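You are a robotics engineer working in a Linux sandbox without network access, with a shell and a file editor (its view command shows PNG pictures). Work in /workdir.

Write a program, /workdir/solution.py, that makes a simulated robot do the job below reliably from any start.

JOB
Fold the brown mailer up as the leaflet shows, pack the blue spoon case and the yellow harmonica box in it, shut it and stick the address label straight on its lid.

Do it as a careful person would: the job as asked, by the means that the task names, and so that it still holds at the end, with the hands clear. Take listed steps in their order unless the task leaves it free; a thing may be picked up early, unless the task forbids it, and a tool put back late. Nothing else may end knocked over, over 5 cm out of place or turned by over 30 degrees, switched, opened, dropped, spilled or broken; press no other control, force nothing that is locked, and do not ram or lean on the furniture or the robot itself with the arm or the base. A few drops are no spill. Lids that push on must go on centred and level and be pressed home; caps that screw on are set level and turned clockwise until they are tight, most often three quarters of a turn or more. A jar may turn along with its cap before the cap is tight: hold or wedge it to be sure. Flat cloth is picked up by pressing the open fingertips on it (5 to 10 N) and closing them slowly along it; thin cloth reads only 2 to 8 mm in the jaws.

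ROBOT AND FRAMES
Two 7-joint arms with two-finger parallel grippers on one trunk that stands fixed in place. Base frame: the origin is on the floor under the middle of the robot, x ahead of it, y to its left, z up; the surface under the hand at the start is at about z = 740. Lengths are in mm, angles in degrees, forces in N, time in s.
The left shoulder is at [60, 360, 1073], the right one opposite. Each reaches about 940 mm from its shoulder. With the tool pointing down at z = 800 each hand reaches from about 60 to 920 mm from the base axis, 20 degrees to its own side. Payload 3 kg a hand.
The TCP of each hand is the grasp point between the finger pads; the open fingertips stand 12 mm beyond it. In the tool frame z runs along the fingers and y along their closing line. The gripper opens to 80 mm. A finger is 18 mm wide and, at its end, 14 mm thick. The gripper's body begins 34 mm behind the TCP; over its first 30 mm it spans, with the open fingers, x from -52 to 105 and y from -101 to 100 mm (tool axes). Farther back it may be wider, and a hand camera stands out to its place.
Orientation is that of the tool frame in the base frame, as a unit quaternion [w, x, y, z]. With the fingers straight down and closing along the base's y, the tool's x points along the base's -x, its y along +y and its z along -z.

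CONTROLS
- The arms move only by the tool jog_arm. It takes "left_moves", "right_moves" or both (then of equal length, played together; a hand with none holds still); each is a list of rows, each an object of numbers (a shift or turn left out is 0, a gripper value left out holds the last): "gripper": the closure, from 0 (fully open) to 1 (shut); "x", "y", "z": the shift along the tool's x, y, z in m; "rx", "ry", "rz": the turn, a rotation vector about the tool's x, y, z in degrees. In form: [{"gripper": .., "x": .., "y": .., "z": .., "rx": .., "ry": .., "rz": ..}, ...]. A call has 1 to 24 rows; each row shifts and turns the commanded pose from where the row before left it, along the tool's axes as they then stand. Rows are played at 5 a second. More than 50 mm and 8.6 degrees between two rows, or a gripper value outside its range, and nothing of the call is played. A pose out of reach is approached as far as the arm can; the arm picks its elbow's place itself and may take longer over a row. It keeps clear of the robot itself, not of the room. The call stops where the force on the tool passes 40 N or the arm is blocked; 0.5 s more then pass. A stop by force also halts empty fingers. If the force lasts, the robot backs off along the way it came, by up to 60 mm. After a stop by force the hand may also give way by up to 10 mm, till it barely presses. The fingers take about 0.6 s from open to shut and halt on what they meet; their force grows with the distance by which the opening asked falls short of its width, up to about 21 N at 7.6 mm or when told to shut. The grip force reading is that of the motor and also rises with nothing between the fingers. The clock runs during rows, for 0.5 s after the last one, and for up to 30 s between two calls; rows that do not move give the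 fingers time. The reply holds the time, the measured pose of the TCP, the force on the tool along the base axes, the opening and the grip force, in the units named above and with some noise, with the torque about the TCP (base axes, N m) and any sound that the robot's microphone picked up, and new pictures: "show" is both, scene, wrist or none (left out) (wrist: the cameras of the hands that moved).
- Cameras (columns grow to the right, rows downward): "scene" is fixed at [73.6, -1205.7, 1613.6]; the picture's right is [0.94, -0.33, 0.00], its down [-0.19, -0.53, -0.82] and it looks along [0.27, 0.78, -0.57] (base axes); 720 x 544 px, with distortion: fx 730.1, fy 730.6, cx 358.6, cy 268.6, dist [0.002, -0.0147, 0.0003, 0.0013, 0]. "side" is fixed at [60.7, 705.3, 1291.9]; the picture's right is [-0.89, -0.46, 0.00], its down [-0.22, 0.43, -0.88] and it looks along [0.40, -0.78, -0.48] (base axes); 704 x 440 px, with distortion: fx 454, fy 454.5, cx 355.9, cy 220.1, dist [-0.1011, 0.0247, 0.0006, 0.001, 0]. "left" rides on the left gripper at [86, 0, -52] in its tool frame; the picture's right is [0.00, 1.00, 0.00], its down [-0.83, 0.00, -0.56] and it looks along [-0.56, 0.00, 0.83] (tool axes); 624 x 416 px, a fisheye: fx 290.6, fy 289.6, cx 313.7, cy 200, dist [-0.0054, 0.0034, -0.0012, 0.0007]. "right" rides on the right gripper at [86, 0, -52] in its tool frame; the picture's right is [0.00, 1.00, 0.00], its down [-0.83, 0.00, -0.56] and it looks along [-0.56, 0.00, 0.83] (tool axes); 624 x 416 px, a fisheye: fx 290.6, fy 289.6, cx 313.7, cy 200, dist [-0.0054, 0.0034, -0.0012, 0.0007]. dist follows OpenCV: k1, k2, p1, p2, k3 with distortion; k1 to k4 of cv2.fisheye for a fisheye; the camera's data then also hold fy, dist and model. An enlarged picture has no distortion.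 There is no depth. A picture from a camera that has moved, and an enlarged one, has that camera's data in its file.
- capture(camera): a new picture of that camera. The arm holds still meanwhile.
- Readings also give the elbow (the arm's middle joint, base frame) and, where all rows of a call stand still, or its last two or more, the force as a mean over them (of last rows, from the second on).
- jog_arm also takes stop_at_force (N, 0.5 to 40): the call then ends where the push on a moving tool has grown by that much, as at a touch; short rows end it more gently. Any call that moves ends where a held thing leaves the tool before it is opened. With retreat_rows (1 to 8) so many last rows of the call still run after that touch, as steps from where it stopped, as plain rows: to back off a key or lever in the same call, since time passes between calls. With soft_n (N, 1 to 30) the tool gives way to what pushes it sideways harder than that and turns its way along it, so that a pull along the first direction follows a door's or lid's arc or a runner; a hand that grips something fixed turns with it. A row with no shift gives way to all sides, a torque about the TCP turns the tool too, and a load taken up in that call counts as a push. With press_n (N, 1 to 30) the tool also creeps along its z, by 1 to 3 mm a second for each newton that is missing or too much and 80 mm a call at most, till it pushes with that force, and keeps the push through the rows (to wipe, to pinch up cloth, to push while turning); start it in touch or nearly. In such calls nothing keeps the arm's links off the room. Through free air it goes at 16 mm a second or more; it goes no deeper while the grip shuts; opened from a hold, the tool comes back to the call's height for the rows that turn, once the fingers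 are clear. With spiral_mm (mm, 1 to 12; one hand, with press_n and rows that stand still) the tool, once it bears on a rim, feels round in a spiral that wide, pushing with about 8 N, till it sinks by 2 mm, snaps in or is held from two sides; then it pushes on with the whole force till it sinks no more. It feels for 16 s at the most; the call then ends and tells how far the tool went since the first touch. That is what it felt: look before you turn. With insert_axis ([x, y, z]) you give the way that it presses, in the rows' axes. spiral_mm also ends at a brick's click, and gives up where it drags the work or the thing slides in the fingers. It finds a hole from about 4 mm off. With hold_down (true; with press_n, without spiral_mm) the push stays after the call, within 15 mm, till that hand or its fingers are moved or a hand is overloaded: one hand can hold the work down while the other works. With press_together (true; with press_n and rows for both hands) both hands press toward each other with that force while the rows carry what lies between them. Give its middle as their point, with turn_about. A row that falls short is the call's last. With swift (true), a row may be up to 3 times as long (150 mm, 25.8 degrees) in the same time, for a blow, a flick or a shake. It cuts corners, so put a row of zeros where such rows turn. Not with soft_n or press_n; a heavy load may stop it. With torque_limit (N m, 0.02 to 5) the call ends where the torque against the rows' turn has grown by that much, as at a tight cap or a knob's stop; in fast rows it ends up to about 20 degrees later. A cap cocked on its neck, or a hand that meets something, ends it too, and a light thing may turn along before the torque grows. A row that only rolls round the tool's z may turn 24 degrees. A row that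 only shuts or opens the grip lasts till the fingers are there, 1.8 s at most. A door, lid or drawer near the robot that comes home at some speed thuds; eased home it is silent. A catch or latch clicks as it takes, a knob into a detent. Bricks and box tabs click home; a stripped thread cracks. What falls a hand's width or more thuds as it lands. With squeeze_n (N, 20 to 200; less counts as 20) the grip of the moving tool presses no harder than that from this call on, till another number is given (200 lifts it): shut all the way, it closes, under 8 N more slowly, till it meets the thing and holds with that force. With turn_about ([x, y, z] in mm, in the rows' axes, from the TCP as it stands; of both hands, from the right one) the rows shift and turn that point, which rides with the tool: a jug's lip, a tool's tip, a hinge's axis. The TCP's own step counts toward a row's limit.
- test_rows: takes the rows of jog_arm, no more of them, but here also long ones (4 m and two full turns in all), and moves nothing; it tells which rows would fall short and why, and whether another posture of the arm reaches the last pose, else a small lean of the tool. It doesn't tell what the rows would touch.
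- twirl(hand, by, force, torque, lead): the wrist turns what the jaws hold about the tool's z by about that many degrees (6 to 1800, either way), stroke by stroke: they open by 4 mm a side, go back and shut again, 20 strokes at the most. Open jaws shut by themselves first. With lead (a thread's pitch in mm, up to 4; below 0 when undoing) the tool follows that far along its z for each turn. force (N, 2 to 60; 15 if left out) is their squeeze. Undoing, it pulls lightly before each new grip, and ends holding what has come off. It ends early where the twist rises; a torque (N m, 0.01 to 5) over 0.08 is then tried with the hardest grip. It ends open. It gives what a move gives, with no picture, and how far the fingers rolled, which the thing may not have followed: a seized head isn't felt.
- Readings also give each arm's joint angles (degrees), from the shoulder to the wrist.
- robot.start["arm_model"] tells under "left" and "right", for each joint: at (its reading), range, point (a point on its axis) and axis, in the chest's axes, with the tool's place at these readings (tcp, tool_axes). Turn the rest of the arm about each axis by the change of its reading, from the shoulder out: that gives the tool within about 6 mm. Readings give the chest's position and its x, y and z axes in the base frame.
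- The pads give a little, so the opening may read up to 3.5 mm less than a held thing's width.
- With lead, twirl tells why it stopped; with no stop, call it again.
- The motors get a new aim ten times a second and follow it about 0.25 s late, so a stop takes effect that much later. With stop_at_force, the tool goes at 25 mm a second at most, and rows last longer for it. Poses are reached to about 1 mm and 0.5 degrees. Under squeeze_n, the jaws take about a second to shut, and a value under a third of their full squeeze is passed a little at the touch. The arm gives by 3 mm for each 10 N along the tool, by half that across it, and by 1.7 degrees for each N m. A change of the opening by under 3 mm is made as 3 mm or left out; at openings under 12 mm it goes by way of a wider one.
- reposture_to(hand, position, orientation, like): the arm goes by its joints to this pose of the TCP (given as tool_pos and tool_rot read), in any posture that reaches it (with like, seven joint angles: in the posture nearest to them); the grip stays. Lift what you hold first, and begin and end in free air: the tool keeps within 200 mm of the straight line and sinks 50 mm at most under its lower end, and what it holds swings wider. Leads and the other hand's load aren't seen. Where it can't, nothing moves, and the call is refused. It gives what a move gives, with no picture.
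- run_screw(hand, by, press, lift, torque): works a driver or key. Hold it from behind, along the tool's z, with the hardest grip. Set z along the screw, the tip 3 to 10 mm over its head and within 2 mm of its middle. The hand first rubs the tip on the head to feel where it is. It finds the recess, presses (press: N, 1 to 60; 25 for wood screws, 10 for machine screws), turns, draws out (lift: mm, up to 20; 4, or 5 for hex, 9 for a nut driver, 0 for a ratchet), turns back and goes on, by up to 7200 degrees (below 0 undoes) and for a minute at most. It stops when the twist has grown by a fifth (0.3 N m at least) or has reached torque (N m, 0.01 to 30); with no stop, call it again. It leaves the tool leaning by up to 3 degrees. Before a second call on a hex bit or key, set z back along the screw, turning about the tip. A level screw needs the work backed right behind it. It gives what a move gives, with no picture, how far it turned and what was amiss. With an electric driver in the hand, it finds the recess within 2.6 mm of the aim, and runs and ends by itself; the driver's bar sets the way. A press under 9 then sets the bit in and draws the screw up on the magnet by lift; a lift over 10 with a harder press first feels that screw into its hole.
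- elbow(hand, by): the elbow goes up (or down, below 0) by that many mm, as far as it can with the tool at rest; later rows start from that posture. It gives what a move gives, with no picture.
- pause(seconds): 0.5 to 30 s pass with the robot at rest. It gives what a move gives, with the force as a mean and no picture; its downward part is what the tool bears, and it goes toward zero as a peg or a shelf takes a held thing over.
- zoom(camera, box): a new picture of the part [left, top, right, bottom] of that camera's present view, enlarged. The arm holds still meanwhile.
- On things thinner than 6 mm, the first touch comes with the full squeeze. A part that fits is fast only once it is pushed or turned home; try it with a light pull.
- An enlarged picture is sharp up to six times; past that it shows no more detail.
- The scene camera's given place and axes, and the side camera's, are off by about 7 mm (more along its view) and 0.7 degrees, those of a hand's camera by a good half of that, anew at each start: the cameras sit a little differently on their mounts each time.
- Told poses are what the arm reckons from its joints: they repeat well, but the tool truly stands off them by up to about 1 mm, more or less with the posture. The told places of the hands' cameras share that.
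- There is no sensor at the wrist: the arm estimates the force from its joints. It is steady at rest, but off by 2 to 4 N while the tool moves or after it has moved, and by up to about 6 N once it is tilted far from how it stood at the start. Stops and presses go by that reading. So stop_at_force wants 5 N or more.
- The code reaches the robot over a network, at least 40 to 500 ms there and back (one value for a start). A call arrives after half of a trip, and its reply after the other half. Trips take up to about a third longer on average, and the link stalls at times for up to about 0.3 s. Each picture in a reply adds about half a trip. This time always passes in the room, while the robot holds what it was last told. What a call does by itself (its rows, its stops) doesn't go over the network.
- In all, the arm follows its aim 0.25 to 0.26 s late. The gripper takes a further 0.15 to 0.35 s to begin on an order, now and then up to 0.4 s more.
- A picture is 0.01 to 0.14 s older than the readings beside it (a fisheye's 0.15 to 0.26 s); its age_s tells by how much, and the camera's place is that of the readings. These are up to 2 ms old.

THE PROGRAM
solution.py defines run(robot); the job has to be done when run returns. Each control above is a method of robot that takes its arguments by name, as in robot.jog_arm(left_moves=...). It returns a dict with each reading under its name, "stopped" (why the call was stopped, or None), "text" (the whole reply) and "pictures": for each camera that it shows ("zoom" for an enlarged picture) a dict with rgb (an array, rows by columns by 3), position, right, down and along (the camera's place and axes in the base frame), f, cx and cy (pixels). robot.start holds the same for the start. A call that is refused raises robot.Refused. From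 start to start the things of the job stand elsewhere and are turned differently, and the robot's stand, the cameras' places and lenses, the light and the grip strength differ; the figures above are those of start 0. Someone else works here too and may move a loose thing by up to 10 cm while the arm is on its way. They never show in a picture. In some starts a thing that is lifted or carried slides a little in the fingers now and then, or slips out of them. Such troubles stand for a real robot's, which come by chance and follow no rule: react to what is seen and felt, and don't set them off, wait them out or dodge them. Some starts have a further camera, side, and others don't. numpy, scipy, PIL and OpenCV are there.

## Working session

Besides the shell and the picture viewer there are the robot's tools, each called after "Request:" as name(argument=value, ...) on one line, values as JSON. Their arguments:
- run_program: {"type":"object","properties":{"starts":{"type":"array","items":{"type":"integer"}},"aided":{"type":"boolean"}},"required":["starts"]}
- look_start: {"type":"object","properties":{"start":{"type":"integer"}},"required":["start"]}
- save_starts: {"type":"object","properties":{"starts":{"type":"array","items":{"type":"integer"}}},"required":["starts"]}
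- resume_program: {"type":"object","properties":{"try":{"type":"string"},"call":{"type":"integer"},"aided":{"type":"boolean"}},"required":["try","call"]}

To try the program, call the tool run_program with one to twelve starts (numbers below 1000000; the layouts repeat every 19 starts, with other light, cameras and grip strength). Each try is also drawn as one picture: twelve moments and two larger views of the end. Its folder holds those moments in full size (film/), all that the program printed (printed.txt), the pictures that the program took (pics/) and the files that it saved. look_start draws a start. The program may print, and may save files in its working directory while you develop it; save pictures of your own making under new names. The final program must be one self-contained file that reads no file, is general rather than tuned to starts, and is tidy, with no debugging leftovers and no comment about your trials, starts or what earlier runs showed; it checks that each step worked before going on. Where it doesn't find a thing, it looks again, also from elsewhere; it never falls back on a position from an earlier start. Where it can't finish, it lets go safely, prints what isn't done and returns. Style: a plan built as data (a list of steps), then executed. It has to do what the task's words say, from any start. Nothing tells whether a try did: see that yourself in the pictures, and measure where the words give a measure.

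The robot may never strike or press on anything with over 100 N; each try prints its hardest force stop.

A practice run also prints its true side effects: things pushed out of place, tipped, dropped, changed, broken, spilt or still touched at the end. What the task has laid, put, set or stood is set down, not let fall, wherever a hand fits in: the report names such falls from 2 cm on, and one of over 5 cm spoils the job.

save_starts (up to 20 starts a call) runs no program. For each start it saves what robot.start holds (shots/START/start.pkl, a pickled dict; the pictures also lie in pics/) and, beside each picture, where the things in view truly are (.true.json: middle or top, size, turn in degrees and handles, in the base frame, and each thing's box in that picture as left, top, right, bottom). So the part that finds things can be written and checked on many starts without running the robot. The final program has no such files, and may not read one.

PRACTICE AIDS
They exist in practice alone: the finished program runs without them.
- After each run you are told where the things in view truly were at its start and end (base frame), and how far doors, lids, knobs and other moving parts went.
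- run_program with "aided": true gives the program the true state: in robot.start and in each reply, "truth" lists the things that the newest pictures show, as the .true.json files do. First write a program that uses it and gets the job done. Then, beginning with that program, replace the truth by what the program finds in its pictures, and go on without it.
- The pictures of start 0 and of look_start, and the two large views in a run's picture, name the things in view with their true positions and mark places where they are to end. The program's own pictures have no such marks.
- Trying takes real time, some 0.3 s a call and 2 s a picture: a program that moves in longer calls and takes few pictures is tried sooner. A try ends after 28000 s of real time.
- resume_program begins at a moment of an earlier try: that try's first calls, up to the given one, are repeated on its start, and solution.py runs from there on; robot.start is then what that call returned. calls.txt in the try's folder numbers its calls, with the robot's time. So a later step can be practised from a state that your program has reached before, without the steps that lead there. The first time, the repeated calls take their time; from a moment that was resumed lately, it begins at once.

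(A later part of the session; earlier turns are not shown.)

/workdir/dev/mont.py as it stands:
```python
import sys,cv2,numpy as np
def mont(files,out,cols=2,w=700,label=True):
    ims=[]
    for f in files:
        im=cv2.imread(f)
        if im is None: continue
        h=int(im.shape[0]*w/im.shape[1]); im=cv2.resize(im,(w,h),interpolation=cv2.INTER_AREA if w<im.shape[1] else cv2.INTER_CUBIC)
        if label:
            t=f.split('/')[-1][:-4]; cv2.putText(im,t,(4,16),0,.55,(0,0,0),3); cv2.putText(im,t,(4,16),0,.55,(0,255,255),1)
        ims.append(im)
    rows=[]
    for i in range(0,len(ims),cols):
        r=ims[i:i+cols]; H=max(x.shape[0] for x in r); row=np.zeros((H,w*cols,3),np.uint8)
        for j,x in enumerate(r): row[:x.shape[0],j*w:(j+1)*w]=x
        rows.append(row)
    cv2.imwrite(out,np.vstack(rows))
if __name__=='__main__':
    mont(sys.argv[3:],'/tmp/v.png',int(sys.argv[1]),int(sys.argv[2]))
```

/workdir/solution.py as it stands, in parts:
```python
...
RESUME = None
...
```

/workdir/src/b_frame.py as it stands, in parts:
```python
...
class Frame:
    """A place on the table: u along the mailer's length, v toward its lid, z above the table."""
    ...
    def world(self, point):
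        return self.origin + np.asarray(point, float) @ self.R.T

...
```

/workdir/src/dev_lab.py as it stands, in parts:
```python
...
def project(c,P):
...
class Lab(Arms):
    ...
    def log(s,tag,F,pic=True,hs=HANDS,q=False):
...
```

Request:
run_program(starts=[19,20,23,27,30,31], aided=true)

```text
start 19: the program ran to its end; ended at 22 s after 16 calls; force stops 0; side effects: none; picture: runs/070_start19/film.png
truly, at the start (base frame, mm): brown mailer middle [456.0, -198.0, 741.0], turned -41.0 degrees; blue spoon case middle [379.0, 305.0, 756.0], turned -179.0 degrees; brown mailer inside top [458.0, -195.0, 743.0], turned -41.0 degrees; yellow harmonica box middle [376.0, 217.0, 757.0], turned 174.0 degrees; address label middle [411.0, -522.0, 815.0], turned -59.0 degrees; label feeder middle [442.0, -503.0, 777.0], turned -59.0 degrees; brown mailer right front ear middle [492.0, -352.0, 741.0], turned to -0.0 degrees (shut 90.0, open 0.0); brown mailer right inner wall middle [605.0, -328.0, 741.0], turned to 0.0 degrees (shut 90.0, open 0.0); brown mailer right wall top middle [581.0, -307.0, 741.0], turned to 0.0 degrees (shut 90.0, open 0.0); brown mailer right outer wall middle [556.0, -285.0, 741.0], turned to 0.0 degrees (shut 90.0, open 0.0); brown mailer left lid wing middle [493.0, 18.0, 741.0], turned to 0.0 degrees (shut 90.0, open 0.0); brown mailer left back ear middle [420.0, -44.0, 741.0], turned to 0.0 degrees (shut 90.0, open 0.0); brown mailer front wall middle [394.0, -268.0, 741.0], turned to 0.0 degrees (shut 90.0, open 0.0); brown mailer left inner wall middle [307.0, -67.0, 741.0], turned to 0.0 degrees (shut 90.0, open 0.0); brown mailer left wall top middle [331.0, -88.0, 741.0], turned to 0.0 degrees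 (shut 90.0, open 0.0); brown mailer right back ear middle [613.0, -213.0, 741.0], turned to 0.0 degrees (shut 90.0, open 0.0)
truly, at the end (base frame, mm): brown mailer middle [456.0, -198.0, 741.0], turned -41.0 degrees; blue spoon case middle [379.0, 305.0, 756.0], turned -179.0 degrees; brown mailer inside top [458.0, -195.0, 743.0], turned -41.0 degrees; yellow harmonica box middle [376.0, 217.0, 757.0], turned 174.0 degrees; address label middle [411.0, -522.0, 815.0], turned -59.0 degrees; sold tray middle [378.0, 261.0, 745.0], turned 178.0 degrees; label feeder middle [442.0, -503.0, 777.0], turned -59.0 degrees; brown mailer left lid wing middle [493.0, 18.0, 741.0], turned to 0.0 degrees (shut 90.0, open 0.0); brown mailer right front ear middle [492.0, -352.0, 741.0], turned to -0.0 degrees (shut 90.0, open 0.0); brown mailer left back ear middle [420.0, -44.0, 741.0], turned to 0.0 degrees (shut 90.0, open 0.0); brown mailer right inner wall middle [605.0, -328.0, 741.0], turned to 0.0 degrees (shut 90.0, open 0.0); brown mailer right wall top middle [581.0, -307.0, 741.0], turned to 0.0 degrees (shut 90.0, open 0.0); brown mailer left inner wall middle [307.0, -67.0, 741.0], turned to 0.0 degrees (shut 90.0, open 0.0); brown mailer right outer wall middle [556.0, -285.0, 741.0], turned to 0.0 degrees (shut 90.0, open 0.0); brown mailer front wall middle [394.0, -268.0, 741.0], turned to 0.0 degrees (shut 90.0, open 0.0); brown mailer left wall top middle [331.0, -88.0, 741.0], turned to 0.0 degrees (shut 90.0, open 0.0)
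truly, parts that move: brown mailer right front ear turns from 90 (shut) to 0 (open) degrees: -0 at the start, -0 to -0 on the way, -0 at the end; brown mailer right inner wall turns from 90 (shut) to 0 (open) degrees: 0 at the start, 0 to 0 on the way, 0 at the end; brown mailer right wall top turns from 90 (shut) to 0 (open) degrees: 0 at the start, 0 to 0 on the way, 0 at the end; brown mailer right outer wall turns from 90 (shut) to 0 (open) degrees: 0 at the start, 0 to 0 on the way, 0 at the end; brown mailer left lid wing turns from 90 (shut) to 0 (open) degrees: 0 at the start, 0 to 0 on the way, 0 at the end; brown mailer left back ear turns from 90 (shut) to 0 (open) degrees: 0 at the start, 0 to 0 on the way, 0 at the end; brown mailer front wall turns from 90 (shut) to 0 (open) degrees: 0 at the start, 0 to 0 on the way, 0 at the end; brown mailer left inner wall turns from 90 (shut) to 0 (open) degrees: 0 at the start, 0 to 0 on the way, 0 at the end

start 20: the program ran to its end; ended at 22 s after 16 calls; force stops 0; side effects: none; picture: runs/070_start20/film.png
truly, at the start (base frame, mm): brown mailer middle [467.0, -89.0, 741.0], turned -38.0 degrees; blue spoon case middle [525.0, 376.0, 756.0], turned 158.0 degrees; brown mailer inside top [470.0, -86.0, 743.0], turned -38.0 degrees; yellow harmonica box middle [489.0, 296.0, 757.0], turned 151.0 degrees; address label middle [418.0, -453.0, 815.0], turned -110.0 degrees; brown mailer right inner wall middle [624.0, -211.0, 741.0], turned to 0.0 degrees (shut 90.0, open 0.0); brown mailer right wall top middle [599.0, -191.0, 741.0], turned to 0.0 degrees (shut 90.0, open 0.0); brown mailer right outer wall middle [573.0, -171.0, 741.0], turned to 0.0 degrees (shut 90.0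, open 0.0); brown mailer right front ear middle [513.0, -241.0, 741.0], turned to -0.0 degrees (shut 90.0, open 0.0); brown mailer left lid wing middle [492.0, 128.0, 741.0], turned to 0.0 degrees (shut 90.0, open 0.0); brown mailer right back ear middle [626.0, -95.0, 741.0], turned to 0.0 degrees (shut 90.0, open 0.0); sold tray middle [507.0, 336.0, 745.0], turned 155.0 degrees; brown mailer left back ear middle [422.0, 62.0, 741.0], turned to 0.0 degrees (shut 90.0, open 0.0); brown mailer tuck flap middle [635.0, 127.0, 741.0], turned to -0.0 degrees (shut 90.0, open 0.0); brown mailer lid middle [581.0, 57.0, 741.0], turned to 0.0 degrees (shut 90.0, open 0.0); mailer leaflet middle [887.0, -89.0, 873.0], turned -83.0 degrees
truly, at the end (base frame, mm): brown mailer middle [467.0, -89.0, 741.0], turned -38.0 degrees; blue spoon case middle [525.0, 376.0, 756.0], turned 158.0 degrees; brown mailer inside top [470.0, -86.0, 743.0], turned -38.0 degrees; yellow harmonica box middle [489.0, 296.0, 757.0], turned 151.0 degrees; address label middle [418.0, -453.0, 815.0], turned -110.0 degrees; sold tray middle [507.0, 336.0, 745.0], turned 155.0 degrees; label feeder middle [451.0, -464.0, 777.0], turned -110.0 degrees; brown mailer left lid wing middle [492.0, 128.0, 741.0], turned to 0.0 degrees (shut 90.0, open 0.0); brown mailer tuck flap middle [635.0, 127.0, 741.0], turned to -0.0 degrees (shut 90.0, open 0.0); brown mailer left back ear middle [422.0, 62.0, 741.0], turned to 0.0 degrees (shut 90.0, open 0.0); brown mailer lid middle [581.0, 57.0, 741.0], turned to 0.0 degrees (shut 90.0, open 0.0); brown mailer right front ear middle [513.0, -241.0, 741.0], turned to -0.0 degrees (shut 90.0, open 0.0); brown mailer back wall middle [525.0, -15.0, 741.0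], turned to -0.0 degrees (shut 90.0, open 0.0); brown mailer left inner wall middle [311.0, 32.0, 741.0], turned to 0.0 degrees (shut 90.0, open 0.0); brown mailer left wall top middle [336.0, 12.0, 741.0], turned to 0.0 degrees (shut 90.0, open 0.0); brown mailer left outer wall middle [362.0, -8.0, 741.0], turned to 0.0 degrees (shut 90.0, open 0.0)
truly, parts that move: brown mailer right inner wall turns from 90 (shut) to 0 (open) degrees: 0 at the start, 0 to 0 on the way, 0 at the end; brown mailer right wall top turns from 90 (shut) to 0 (open) degrees: 0 at the start, 0 to 0 on the way, 0 at the end; brown mailer right outer wall turns from 90 (shut) to 0 (open) degrees: 0 at the start, 0 to 0 on the way, 0 at the end; brown mailer right front ear turns from 90 (shut) to 0 (open) degrees: -0 at the start, -0 to -0 on the way, -0 at the end; brown mailer left lid wing turns from 90 (shut) to 0 (open) degrees: 0 at the start, 0 to 0 on the way, 0 at the end; brown mailer right back ear turns from 90 (shut) to 0 (open) degrees: 0 at the start, 0 to 0 on the way, 0 at the end; brown mailer left back ear turns from 90 (shut) to 0 (open) degrees: 0 at the start, 0 to 0 on the way, 0 at the end; brown mailer tuck flap turns from 90 (shut) to 0 (open) degrees: -0 at the start, -0 to -0 on the way, -0 at the end

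start 23: the program ran to its end; ended at 20 s after 16 calls; force stops 0; side effects: none; picture: runs/070_start23/film.png
truly, at the start (base frame, mm): brown mailer middle [523.0, -222.0, 741.0], turned -7.0 degrees; blue spoon case middle [559.0, 267.0, 756.0], turned 102.0 degrees; brown mailer inside top [524.0, -218.0, 743.0], turned -7.0 degrees; yellow harmonica box middle [473.0, 253.0, 757.0], turned 95.0 degrees; address label middle [430.0, -492.0, 815.0], turned -96.0 degrees; label feeder middle [465.0, -496.0, 777.0], turned -96.0 degrees; sold tray middle [516.0, 260.0, 745.0], turned 99.0 degrees; brown mailer tuck flap middle [556.0, 50.0, 741.0], turned to -0.0 degrees (shut 90.0, open 0.0); brown mailer front wall middle [512.0, -315.0, 741.0], turned to 0.0 degrees (shut 90.0, open 0.0); brown mailer lid middle [546.0, -38.0, 741.0], turned to 0.0 degrees (shut 90.0, open 0.0); brown mailer right front ear middle [640.0, -329.0, 741.0], turned to -0.0 degrees (shut 90.0, open 0.0); brown mailer left lid wing middle [433.0, -23.0, 741.0], turned to 0.0 degrees (shut 90.0, open 0.0); brown mailer right lid wing middle [659.0, -50.0, 741.0], turned to 0.0 degrees (shut 90.0, open 0.0); brown mailer left front ear middle [385.0, -298.0, 741.0], turned to -0.0 degrees (shut 90.0, open 0.0); brown mailer right outer wall middle [655.0, -238.0, 741.0], turned to 0.0 degrees (shut 90.0, open 0.0); brown mailer right wall top middle [688.0, -242.0, 741.0], turned to 0.0 degrees (shut 90.0, open 0.0)
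truly, at the end (base frame, mm): brown mailer middle [523.0, -222.0, 741.0], turned -7.0 degrees; blue spoon case middle [559.0, 267.0, 756.0], turned 102.0 degrees; brown mailer inside top [524.0, -218.0, 743.0], turned -7.0 degrees; yellow harmonica box middle [473.0, 253.0, 757.0], turned 95.0 degrees; address label middle [430.0, -492.0, 815.0], turned -96.0 degrees; sold tray middle [516.0, 260.0, 745.0], turned 99.0 degrees; label feeder middle [465.0, -496.0, 777.0], turned -96.0 degrees; brown mailer tuck flap middle [556.0, 50.0, 741.0], turned to -0.0 degrees (shut 90.0, open 0.0); brown mailer front wall middle [512.0, -315.0, 741.0], turned to 0.0 degrees (shut 90.0, open 0.0); brown mailer left lid wing middle [433.0, -23.0, 741.0], turned to 0.0 degrees (shut 90.0, open 0.0); brown mailer left front ear middle [385.0, -298.0, 741.0], turned to -0.0 degrees (shut 90.0, open 0.0); brown mailer right front ear middle [640.0, -329.0, 741.0], turned to -0.0 degrees (shut 90.0, open 0.0); brown mailer lid middle [546.0, -38.0, 741.0], turned to 0.0 degrees (shut 90.0, open 0.0); brown mailer left outer wall middle [391.0, -206.0, 741.0], turned to 0.0 degrees (shut 90.0, open 0.0); brown mailer right lid wing middle [659.0, -50.0, 741.0], turned to 0.0 degrees (shut 90.0, open 0.0); brown mailer right outer wall middle [655.0, -238.0, 741.0], turned to 0.0 degrees (shut 90.0, open 0.0)
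truly, parts that move: brown mailer tuck flap turns from 90 (shut) to 0 (open) degrees: -0 at the start, -0 to -0 on the way, -0 at the end; brown mailer front wall turns from 90 (shut) to 0 (open) degrees: 0 at the start, 0 to 0 on the way, 0 at the end; brown mailer lid turns from 90 (shut) to 0 (open) degrees: 0 at the start, 0 to 0 on the way, 0 at the end; brown mailer right front ear turns from 90 (shut) to 0 (open) degrees: -0 at the start, -0 to -0 on the way, -0 at the end; brown mailer left lid wing turns from 90 (shut) to 0 (open) degrees: 0 at the start, 0 to 0 on the way, 0 at the end; brown mailer right lid wing turns from 90 (shut) to 0 (open) degrees: 0 at the start, 0 to 0 on the way, 0 at the end; brown mailer left front ear turns from 90 (shut) to 0 (open) degrees: -0 at the start, -0 to -0 on the way, -0 at the end; brown mailer right outer wall turns from 90 (shut) to 0 (open) degrees: 0 at the start, 0 to 0 on the way, 0 at the end

start 27: the program ran to its end; ended at 21 s after 16 calls; force stops 0; side effects: none; picture: runs/070_start27/film.png
truly, at the start (base frame, mm): brown mailer middle [449.0, -86.0, 741.0], turned -109.0 degrees; blue spoon case middle [463.0, 241.0, 756.0], turned 94.0 degrees; brown mailer inside top [453.0, -87.0, 743.0], turned -109.0 degrees; yellow harmonica box middle [375.0, 239.0, 757.0], turned 87.0 degrees; address label middle [442.0, -494.0, 815.0], turned -74.0 degrees; brown mailer right lid wing middle [588.0, -255.0, 741.0], turned to 0.0 degrees (shut 90.0, open 0.0); brown mailer left inner wall middle [514.0, 101.0, 741.0], turned to 0.0 degrees (shut 90.0, open 0.0); label feeder middle [476.0, -484.0, 777.0], turned -74.0 degrees; brown mailer left wall top middle [503.0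, 71.0, 741.0], turned to 0.0 degrees (shut 90.0, open 0.0); brown mailer right back ear middle [494.0, -237.0, 741.0], turned to 0.0 degrees (shut 90.0, open 0.0); brown mailer left outer wall middle [493.0, 40.0, 741.0], turned to 0.0 degrees (shut 90.0, open 0.0); brown mailer left back ear middle [578.0, 5.0, 741.0], turned to 0.0 degrees (shut 90.0, open 0.0); sold tray middle [419.0, 240.0, 745.0], turned 91.0 degrees; brown mailer left front ear middle [404.0, 66.0, 741.0], turned to -0.0 degrees (shut 90.0, open 0.0); brown mailer lid middle [624.0, -147.0, 741.0], turned to 0.0 degrees (shut 90.0, open 0.0); brown mailer tuck flap middle [707.0, -176.0, 741.0], turned to -0.0 degrees (shut 90.0, open 0.0)
truly, at the end (base frame, mm): brown mailer middle [449.0, -86.0, 741.0], turned -109.0 degrees; blue spoon case middle [463.0, 241.0, 756.0], turned 94.0 degrees; brown mailer inside top [453.0, -87.0, 743.0], turned -109.0 degrees; yellow harmonica box middle [375.0, 239.0, 757.0], turned 87.0 degrees; address label middle [442.0, -494.0, 815.0], turned -74.0 degrees; sold tray middle [419.0, 240.0, 745.0], turned 91.0 degrees; label feeder middle [476.0, -484.0, 777.0], turned -74.0 degrees; brown mailer left front ear middle [404.0, 66.0, 741.0], turned to -0.0 degrees (shut 90.0, open 0.0); brown mailer left inner wall middle [514.0, 101.0, 741.0], turned to 0.0 degrees (shut 90.0, open 0.0); brown mailer left wall top middle [503.0, 71.0, 741.0], turned to 0.0 degrees (shut 90.0, open 0.0); brown mailer left outer wall middle [493.0, 40.0, 741.0], turned to 0.0 degrees (shut 90.0, open 0.0); brown mailer right inner wall middle [384.0, -273.0, 741.0], turned to 0.0 degrees (shut 90.0, open 0.0); brown mailer front wall middle [361.0, -55.0, 741.0], turned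 to 0.0 degrees (shut 90.0, open 0.0); brown mailer right back ear middle [494.0, -237.0, 741.0], turned to 0.0 degrees (shut 90.0, open 0.0); brown mailer right lid wing middle [588.0, -255.0, 741.0], turned to 0.0 degrees (shut 90.0, open 0.0); brown mailer left back ear middle [578.0, 5.0, 741.0], turned to 0.0 degrees (shut 90.0, open 0.0)
truly, parts that move: brown mailer right lid wing turns from 90 (shut) to 0 (open) degrees: 0 at the start, 0 to 0 on the way, 0 at the end; brown mailer left inner wall turns from 90 (shut) to 0 (open) degrees: 0 at the start, 0 to 0 on the way, 0 at the end; brown mailer left wall top turns from 90 (shut) to 0 (open) degrees: 0 at the start, 0 to 0 on the way, 0 at the end; brown mailer right back ear turns from 90 (shut) to 0 (open) degrees: 0 at the start, 0 to 0 on the way, 0 at the end; brown mailer left outer wall turns from 90 (shut) to 0 (open) degrees: 0 at the start, 0 to 0 on the way, 0 at the end; brown mailer left back ear turns from 90 (shut) to 0 (open) degrees: 0 at the start, 0 to 0 on the way, 0 at the end; brown mailer left front ear turns from 90 (shut) to 0 (open) degrees: -0 at the start, -0 to -0 on the way, -0 at the end; brown mailer lid turns from 90 (shut) to 0 (open) degrees: 0 at the start, 0 to 0 on the way, 0 at the end

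start 30: the program ran to its end; ended at 20 s after 16 calls; force stops 0; side effects: none; picture: runs/070_start30/film.png
truly, at the start (base frame, mm): brown mailer middle [482.0, -138.0, 741.0], turned -60.0 degrees; blue spoon case middle [464.0, 212.0, 756.0], turned -36.0 degrees; brown mailer inside top [486.0, -136.0, 743.0], turned -60.0 degrees; yellow harmonica box middle [519.0, 280.0, 757.0], turned -43.0 degrees; address label middle [541.0, -571.0, 815.0], turned -71.0 degrees; brown mailer right inner wall middle [583.0, -309.0, 741.0], turned to 0.0 degrees (shut 90.0, open 0.0); brown mailer right wall top middle [566.0, -281.0, 741.0], turned to 0.0 degrees (shut 90.0, open 0.0); brown mailer right front ear middle [468.0, -296.0, 741.0], turned to -0.0 degrees (shut 90.0, open 0.0); brown mailer right outer wall middle [550.0, -253.0, 741.0], turned to 0.0 degrees (shut 90.0, open 0.0); brown mailer left lid wing middle [586.0, 55.0, 741.0], turned to 0.0 degrees (shut 90.0, open 0.0); sold tray middle [491.0, 246.0, 745.0], turned -39.0 degrees; label feeder middle [574.0, -559.0, 777.0], turned -71.0 degrees; brown mailer right back ear middle [627.0, -202.0, 741.0], turned to 0.0 degrees (shut 90.0, open 0.0); brown mailer left back ear middle [497.0, 19.0, 741.0], turned to 0.0 degrees (shut 90.0, open 0.0); brown mailer front wall middle [402.0, -186.0, 741.0], turned to 0.0 degrees (shut 90.0, open 0.0); brown mailer tuck flap middle [718.0, 0.0, 741.0], turned to -0.0 degrees (shut 90.0, open 0.0)
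truly, at the end (base frame, mm): brown mailer middle [482.0, -138.0, 741.0], turned -60.0 degrees; blue spoon case middle [464.0, 212.0, 756.0], turned -36.0 degrees; brown mailer inside top [486.0, -136.0, 743.0], turned -60.0 degrees; yellow harmonica box middle [519.0, 280.0, 757.0], turned -43.0 degrees; address label middle [541.0, -571.0, 815.0], turned -71.0 degrees; sold tray middle [491.0, 246.0, 745.0], turned -39.0 degrees; label feeder middle [574.0, -559.0, 777.0], turned -71.0 degrees; brown mailer left lid wing middle [586.0, 55.0, 741.0], turned to 0.0 degrees (shut 90.0, open 0.0); brown mailer left back ear middle [497.0, 19.0, 741.0], turned to 0.0 degrees (shut 90.0, open 0.0); brown mailer left inner wall middle [382.0, 33.0, 741.0], turned to 0.0 degrees (shut 90.0, open 0.0); brown mailer left wall top middle [398.0, 5.0, 741.0], turned to 0.0 degrees (shut 90.0, open 0.0); brown mailer right inner wall middle [583.0, -309.0, 741.0], turned to 0.0 degrees (shut 90.0, open 0.0); brown mailer left outer wall middle [415.0, -24.0, 741.0], turned to 0.0 degrees (shut 90.0, open 0.0); brown mailer right wall top middle [566.0, -281.0, 741.0], turned to 0.0 degrees (shut 90.0, open 0.0); brown mailer right front ear middle [468.0, -296.0, 741.0], turned to -0.0 degrees (shut 90.0, open 0.0); brown mailer tuck flap middle [718.0, 0.0, 741.0], turned to -0.0 degrees (shut 90.0, open 0.0)
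truly, parts that move: brown mailer right inner wall turns from 90 (shut) to 0 (open) degrees: 0 at the start, 0 to 0 on the way, 0 at the end; brown mailer right wall top turns from 90 (shut) to 0 (open) degrees: 0 at the start, 0 to 0 on the way, 0 at the end; brown mailer right front ear turns from 90 (shut) to 0 (open) degrees: -0 at the start, -0 to -0 on the way, -0 at the end; brown mailer right outer wall turns from 90 (shut) to 0 (open) degrees: 0 at the start, 0 to 0 on the way, 0 at the end; brown mailer left lid wing turns from 90 (shut) to 0 (open) degrees: 0 at the start, 0 to 0 on the way, 0 at the end; brown mailer right back ear turns from 90 (shut) to 0 (open) degrees: 0 at the start, 0 to 0 on the way, 0 at the end; brown mailer left back ear turns from 90 (shut) to 0 (open) degrees: 0 at the start, 0 to 0 on the way, 0 at the end; brown mailer front wall turns from 90 (shut) to 0 (open) degrees: 0 at the start, 0 to 0 on the way, 0 at the end

start 31: the program ran to its end; ended at 23 s after 16 calls; force stops 0; side effects: none; picture: runs/070_start31/film.png
truly, at the start (base frame, mm): brown mailer middle [563.0, -29.0, 741.0], turned -61.0 degrees; blue spoon case middle [613.0, 335.0, 756.0], turned -63.0 degrees; brown mailer inside top [566.0, -27.0, 743.0], turned -61.0 degrees; yellow harmonica box middle [693.0, 371.0, 757.0], turned -70.0 degrees; address label middle [560.0, -475.0, 815.0], turned -77.0 degrees; brown mailer right inner wall middle [657.0, -203.0, 741.0], turned to 0.0 degrees (shut 90.0, open 0.0); brown mailer right wall top middle [642.0, -174.0, 741.0], turned to 0.0 degrees (shut 90.0, open 0.0); brown mailer left inner wall middle [468.0, 145.0, 741.0], turned to 0.0 degrees (shut 90.0, open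 0.0); brown mailer right outer wall middle [626.0, -145.0, 741.0], turned to 0.0 degrees (shut 90.0, open 0.0); brown mailer left wall top middle [483.0, 117.0, 741.0], turned to 0.0 degrees (shut 90.0, open 0.0); brown mailer left outer wall middle [499.0, 88.0, 741.0], turned to 0.0 degrees (shut 90.0, open 0.0); brown mailer right front ear middle [543.0, -186.0, 741.0], turned to -0.0 degrees (shut 90.0, open 0.0); brown mailer left back ear middle [582.0, 128.0, 741.0], turned to 0.0 degrees (shut 90.0, open 0.0); brown mailer right back ear middle [705.0, -97.0, 741.0], turned to 0.0 degrees (shut 90.0, open 0.0); brown mailer left front ear middle [420.0, 40.0, 741.0], turned to -0.0 degrees (shut 90.0, open 0.0); brown mailer left lid wing middle [672.0, 161.0, 741.0], turned to 0.0 degrees (shut 90.0, open 0.0)
truly, at the end (base frame, mm): brown mailer middle [563.0, -29.0, 741.0], turned -61.0 degrees; blue spoon case middle [613.0, 335.0, 756.0], turned -63.0 degrees; brown mailer inside top [566.0, -27.0, 743.0], turned -61.0 degrees; yellow harmonica box middle [693.0, 371.0, 757.0], turned -70.0 degrees; address label middle [560.0, -475.0, 815.0], turned -77.0 degrees; sold tray middle [653.0, 353.0, 745.0], turned -66.0 degrees; label feeder middle [594.0, -466.0, 777.0], turned -77.0 degrees; brown mailer left lid wing middle [672.0, 161.0, 741.0], turned to 0.0 degrees (shut 90.0, open 0.0); brown mailer left back ear middle [582.0, 128.0, 741.0], turned to 0.0 degrees (shut 90.0, open 0.0); brown mailer tuck flap middle [803.0, 102.0, 741.0], turned to -0.0 degrees (shut 90.0, open 0.0); brown mailer lid middle [725.0, 60.0, 741.0], turned to 0.0 degrees (shut 90.0, open 0.0); brown mailer left inner wall middle [468.0, 145.0, 741.0], turned to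 0.0 degrees (shut 90.0, open 0.0); brown mailer right inner wall middle [657.0, -203.0, 741.0], turned to 0.0 degrees (shut 90.0, open 0.0); brown mailer left wall top middle [483.0, 117.0, 741.0], turned to 0.0 degrees (shut 90.0, open 0.0); brown mailer right front ear middle [543.0, -186.0, 741.0], turned to -0.0 degrees (shut 90.0, open 0.0); brown mailer right wall top middle [642.0, -174.0, 741.0], turned to 0.0 degrees (shut 90.0, open 0.0)
truly, parts that move: brown mailer right inner wall turns from 90 (shut) to 0 (open) degrees: 0 at the start, 0 to 0 on the way, 0 at the end; brown mailer right wall top turns from 90 (shut) to 0 (open) degrees: 0 at the start, 0 to 0 on the way, 0 at the end; brown mailer left inner wall turns from 90 (shut) to 0 (open) degrees: 0 at the start, 0 to 0 on the way, 0 at the end; brown mailer right outer wall turns from 90 (shut) to 0 (open) degrees: 0 at the start, 0 to 0 on the way, 0 at the end; brown mailer left wall top turns from 90 (shut) to 0 (open) degrees: 0 at the start, 0 to 0 on the way, 0 at the end; brown mailer left outer wall turns from 90 (shut) to 0 (open) degrees: 0 at the start, 0 to 0 on the way, 0 at the end; brown mailer right front ear turns from 90 (shut) to 0 (open) degrees: -0 at the start, -0 to -0 on the way, -0 at the end; brown mailer left back ear turns from 90 (shut) to 0 (open) degrees: 0 at the start, 0 to 0 on the way, 0 at the end
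```

```bash
cd /workdir; python3 dev/mont.py 4 480 $(for s in 19 27 31; do for t in a_left a_right b_right c_left bg_left yg_left l_right c_right; do echo runs/070_start$s/$t.png; done; done)
```

```text
(no output)
```

View /tmp/v.png

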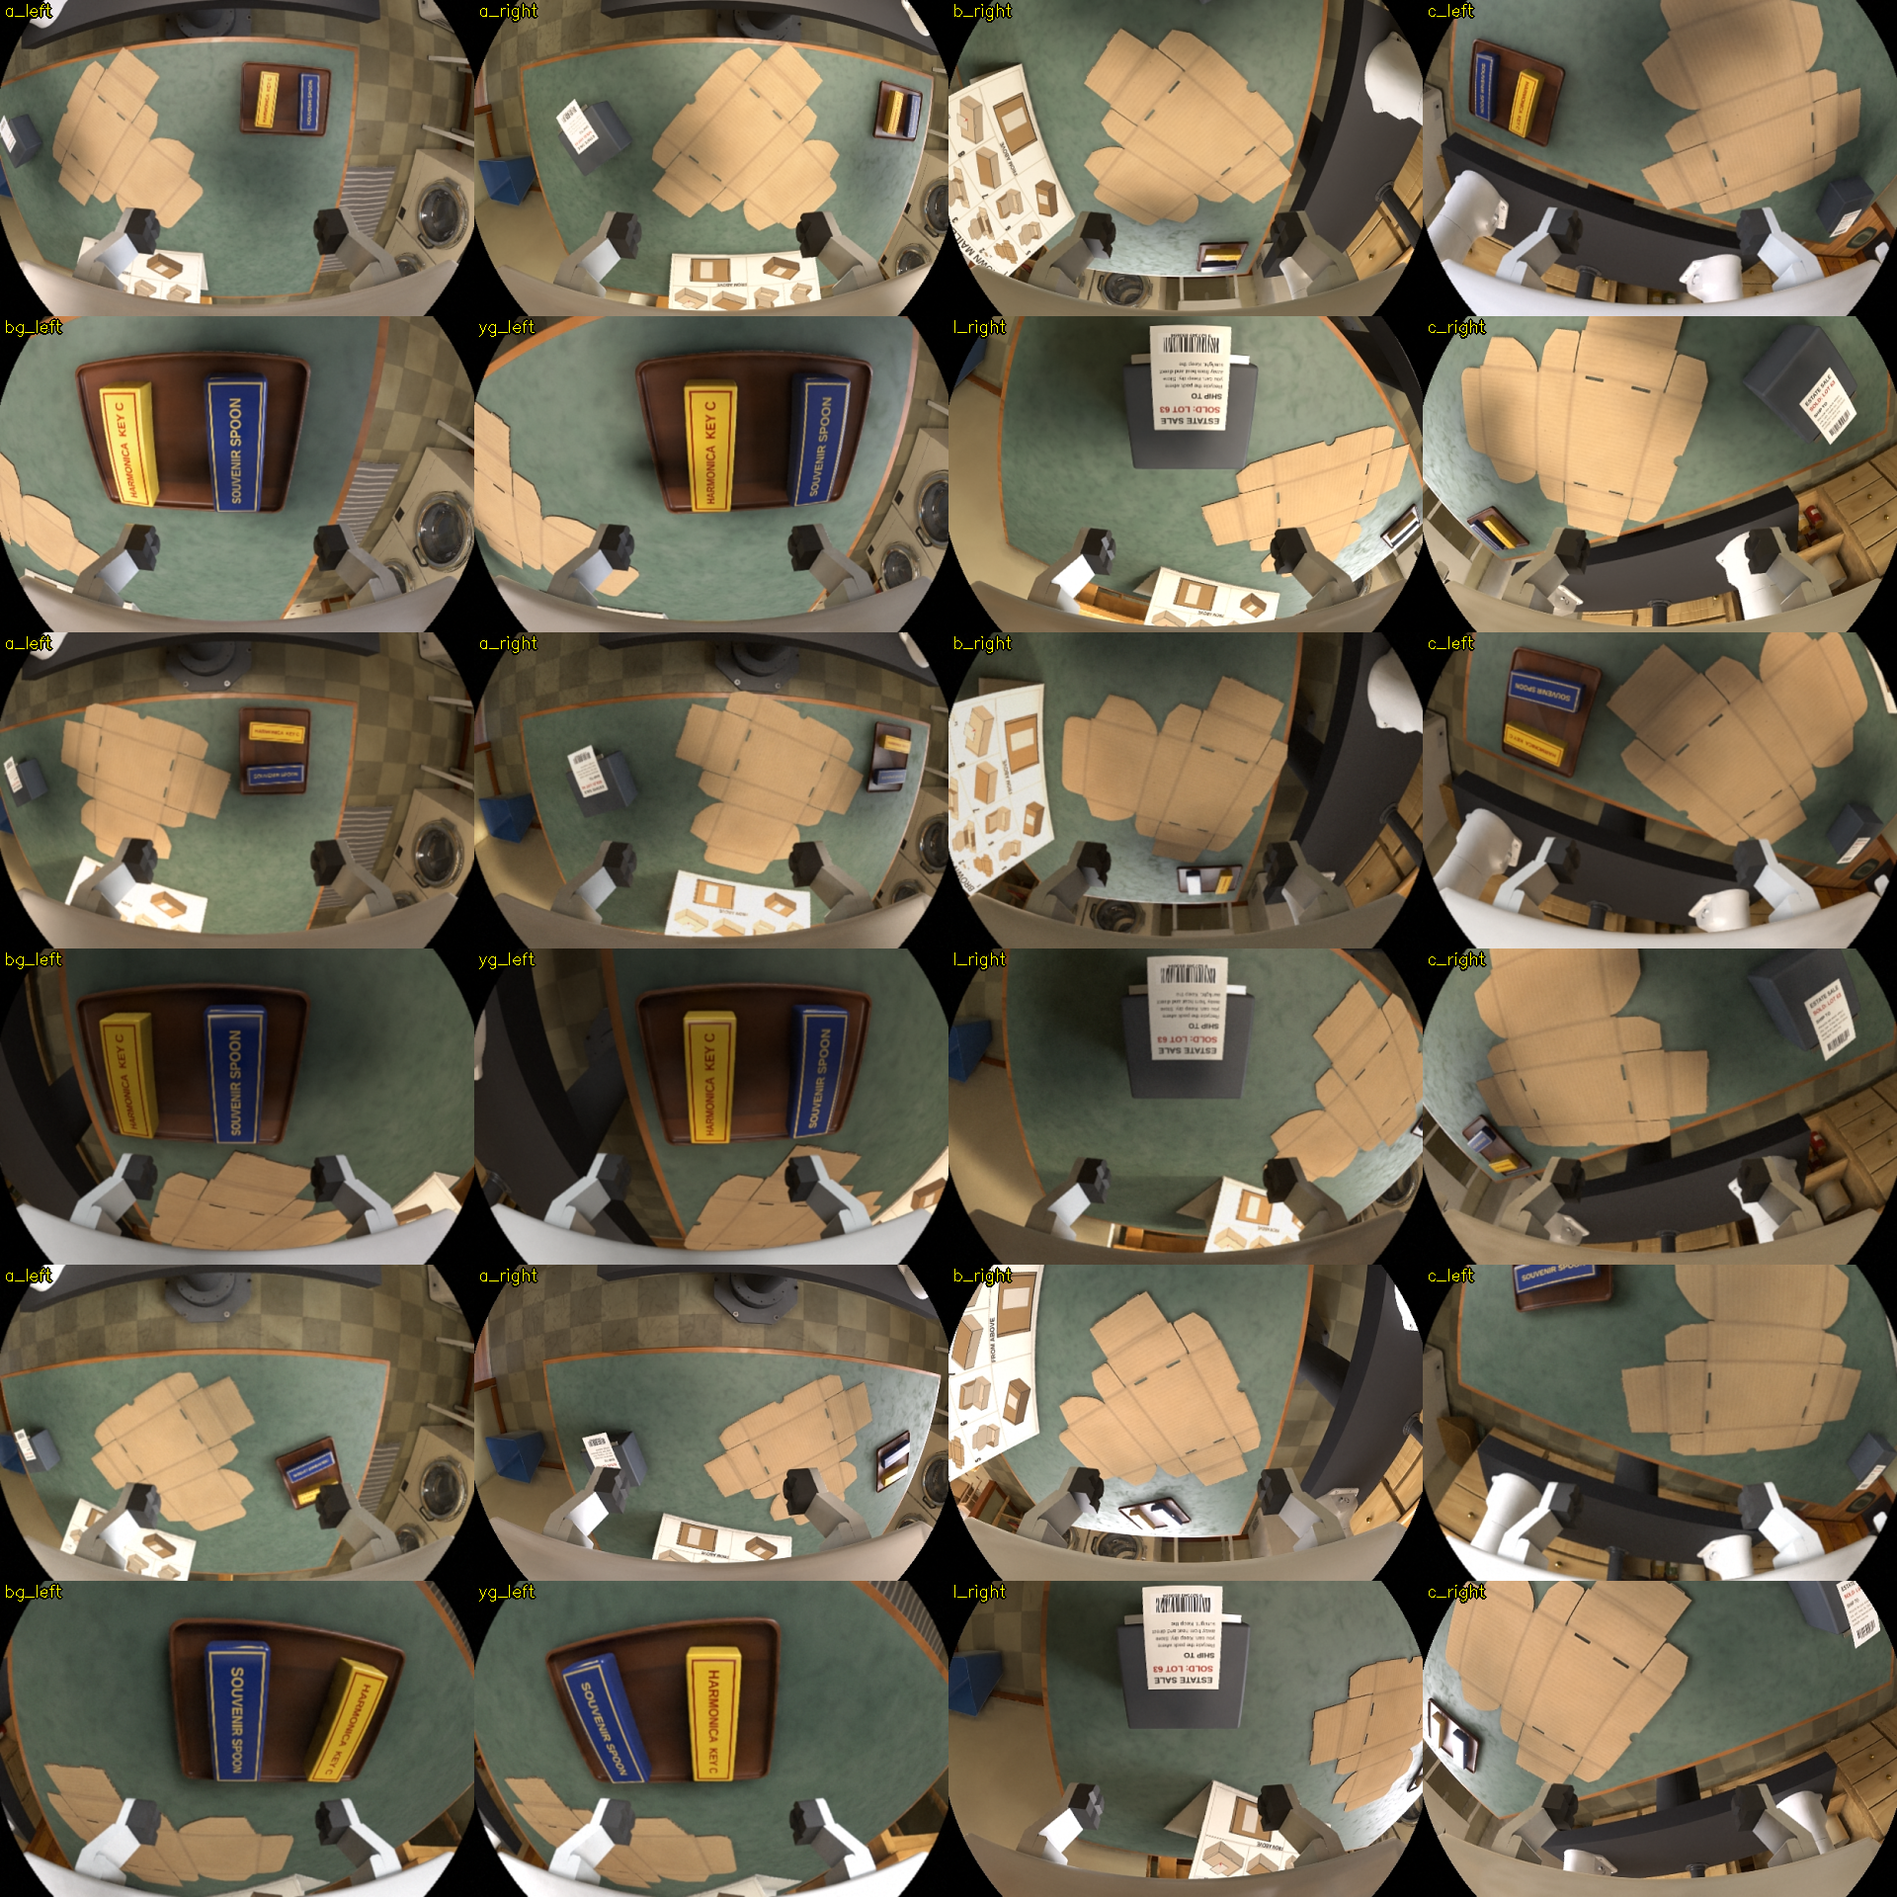

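```bash
cd /workdir; cat > dev/col.py <<'E'
import sys,glob,json,cv2,numpy as np
exec(open('src/a_motion.py').read()); exec(open('src/b_frame.py').read()); RESUME=None; exec(open('src/dev_lab.py').read())
np.set_printoptions(precision=2)
def load(n):
    c=json.load(open(n+'.json')); c['rgb']=cv2.imread(n+'.png')[...,::-1]; return c
def col(c,t,pts):
    F=Frame(*t['centre'][:2],t['yaw']); q=project(c,F.world(pts)).round().astype(int)
    ok=(q[:,0]>20)&(q[:,0]<600)&(q[:,1]>=0)&(q[:,1]<270)
    if ok.sum()<3: return '      -       '
    v=np.median(c['rgb'][q[ok,1],q[ok,0]],0)+4
    return f'{v[1]:3.0f} {np.log(v[0]/v[1]):5.2f} {np.log(v[2]/v[1]):5.2f}'
G=lambda a,b,c,d,z:[(u,v,z) for u in np.linspace(a,b,9) for v in np.linspace(c,d,9)]
print('card | table | blue | yellow | label | feeder')
for d in sorted(glob.glob('runs/070_*')):
    T=json.load(open(d+'/truth.json'))
    for n in ('a_left','a_right','bg_left','l_right'):
        c=load(d+'/'+n); m=T['brown mailer']
        print(d[-2:],f'{n:8s}',' | '.join([col(c,m,G(-90,90,-60,200,3)),col(c,m,G(170,220,90,200,0)+G(-220,-170,90,200,0)),col(c,T['blue spoon case'],G(-55,55,-15,15,27)),col(c,T['yellow harmonica box'],G(-50,50,-13,13,29)),col(c,T['address label'],G(-30,30,-40,40,75)),col(c,T['address label'],G(-50,50,55,80,75))]))
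E
python3 dev/col.py
```

```text
card | table | blue | yellow | label | feeder
19 a_left   185  0.20 -0.29 | 140 -0.07 -0.13 |  93 -0.02  0.33 | 198  0.19 -0.77 |       -        |  74  0.00  0.01
19 a_right  196  0.20 -0.34 | 158 -0.07 -0.14 | 163 -0.01  0.14 | 204  0.19 -0.57 | 246  0.05 -0.06 |  86  0.01 -0.05
19 bg_left  199  0.19 -0.29 | 145 -0.10 -0.16 |  55 -0.20  0.65 | 213  0.16 -0.71 |       -        |       -       
19 l_right  208  0.21 -0.33 | 202 -0.04 -0.07 |       -        |       -        | 201  0.06 -0.10 |  79  0.01 -0.05
20 a_left   232 -0.02 -0.10 | 163 -0.09 -0.20 | 108 -0.11  0.53 | 217  0.04 -0.09 | 228 -0.01 -0.01 |  88  0.02 -0.03
20 a_right  258  0.00 -0.16 | 188 -0.06 -0.17 | 216 -0.03  0.13 | 259  0.00 -0.09 | 256  0.01 -0.03 |  91  0.05 -0.04
20 bg_left  195  0.16 -0.29 | 144 -0.10 -0.19 |  64 -0.23  0.71 | 228  0.02 -0.55 |       -        |       -       
20 l_right  174  0.25 -0.33 | 188 -0.07 -0.20 |       -        |       -        | 220  0.07 -0.10 |  71  0.05 -0.04
23 a_left   187  0.20 -0.42 | 145 -0.09 -0.27 |  81  0.11  0.34 | 172  0.29 -0.96 | 240  0.04 -0.13 |  72 -0.01 -0.11
23 a_right  180  0.21 -0.38 | 156 -0.05 -0.19 | 175 -0.03  0.02 | 213  0.11 -0.36 | 234  0.03 -0.09 |  71  0.01 -0.07
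23 bg_left        -        |       -        |  41 -0.22  0.59 | 136  0.23 -1.39 |       -        |       -       
23 l_right  172  0.22 -0.39 | 139 -0.07 -0.18 |       -        |       -        | 218  0.04 -0.14 |  61  0.02 -0.09
27 a_left   169  0.24 -0.36 |  84 -0.09 -0.21 |  61  0.11  0.36 | 164  0.28 -1.06 | 195  0.09 -0.11 |  62  0.02 -0.03
27 a_right  161  0.23 -0.35 |  81 -0.08 -0.17 | 125 -0.04  0.05 | 175  0.21 -0.50 | 203  0.08 -0.09 |  58  0.02 -0.02
27 bg_left        -        |       -        |  37 -0.18  0.47 |  96  0.26 -1.43 |       -        |       -       
27 l_right  157  0.23 -0.36 | 121 -0.06 -0.17 |       -        |       -        | 159  0.07 -0.09 |  55  0.02 -0.02
30 a_left   226  0.13 -0.29 | 137 -0.11 -0.15 |  84  0.02  0.32 | 208  0.22 -0.96 | 244  0.01 -0.03 | 111  0.00 -0.01
30 a_right  215  0.14 -0.27 | 137 -0.08 -0.11 | 124 -0.01  0.16 | 221  0.12 -0.27 | 253 -0.00  0.00 | 100  0.02 -0.00
30 bg_left        -        | 152 -0.10 -0.16 |  67 -0.03  0.45 | 172  0.22 -1.05 |       -        |       -       
30 l_right  207  0.16 -0.28 | 164 -0.06 -0.10 |       -        |       -        | 233  0.03 -0.07 |  73  0.03  0.00
31 a_left   185  0.20 -0.32 | 123 -0.13 -0.16 | 104  0.01  0.33 |       -        | 231  0.05 -0.07 |  89  0.00 -0.03
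31 a_right  176  0.22 -0.30 | 140 -0.07 -0.07 | 206  0.02  0.09 |       -        | 244  0.05 -0.04 |       -       
31 bg_left        -        |  80 -0.11 -0.12 |  48 -0.16  0.64 | 149  0.27 -1.34 |       -        |       -       
31 l_right  159  0.24 -0.32 | 146 -0.04 -0.09 |       -        |       -        | 207  0.11 -0.06 |  68  0.04  0.01
```

```bash
cd /workdir; python3 - <<'E'
import cv2,numpy as np
rows=[]
for n in ['20/a_left','20/a_right','20/b_left','20/c_right','23/a_right','30/b_left']:
    im=cv2.imread(f'runs/070_start{n}.png'); f=cv2.GaussianBlur(im.astype(np.float32),(0,0),.8)+4
    a=np.log(f[...,2]/f[...,1]); b=np.log(f[...,0]/f[...,1])
    g=lambda x,s:cv2.applyColorMap(np.clip(128+x*s,0,255).astype(np.uint8),cv2.COLORMAP_JET)
    rows.append(cv2.resize(np.hstack([im,g(a,400)]),None,fx=.72,fy=.72,interpolation=cv2.INTER_AREA))
cv2.imwrite('/tmp/v.png',np.vstack([np.hstack(rows[i:i+2]) for i in range(0,6,2)]))
E
```

```text
(no output)
```

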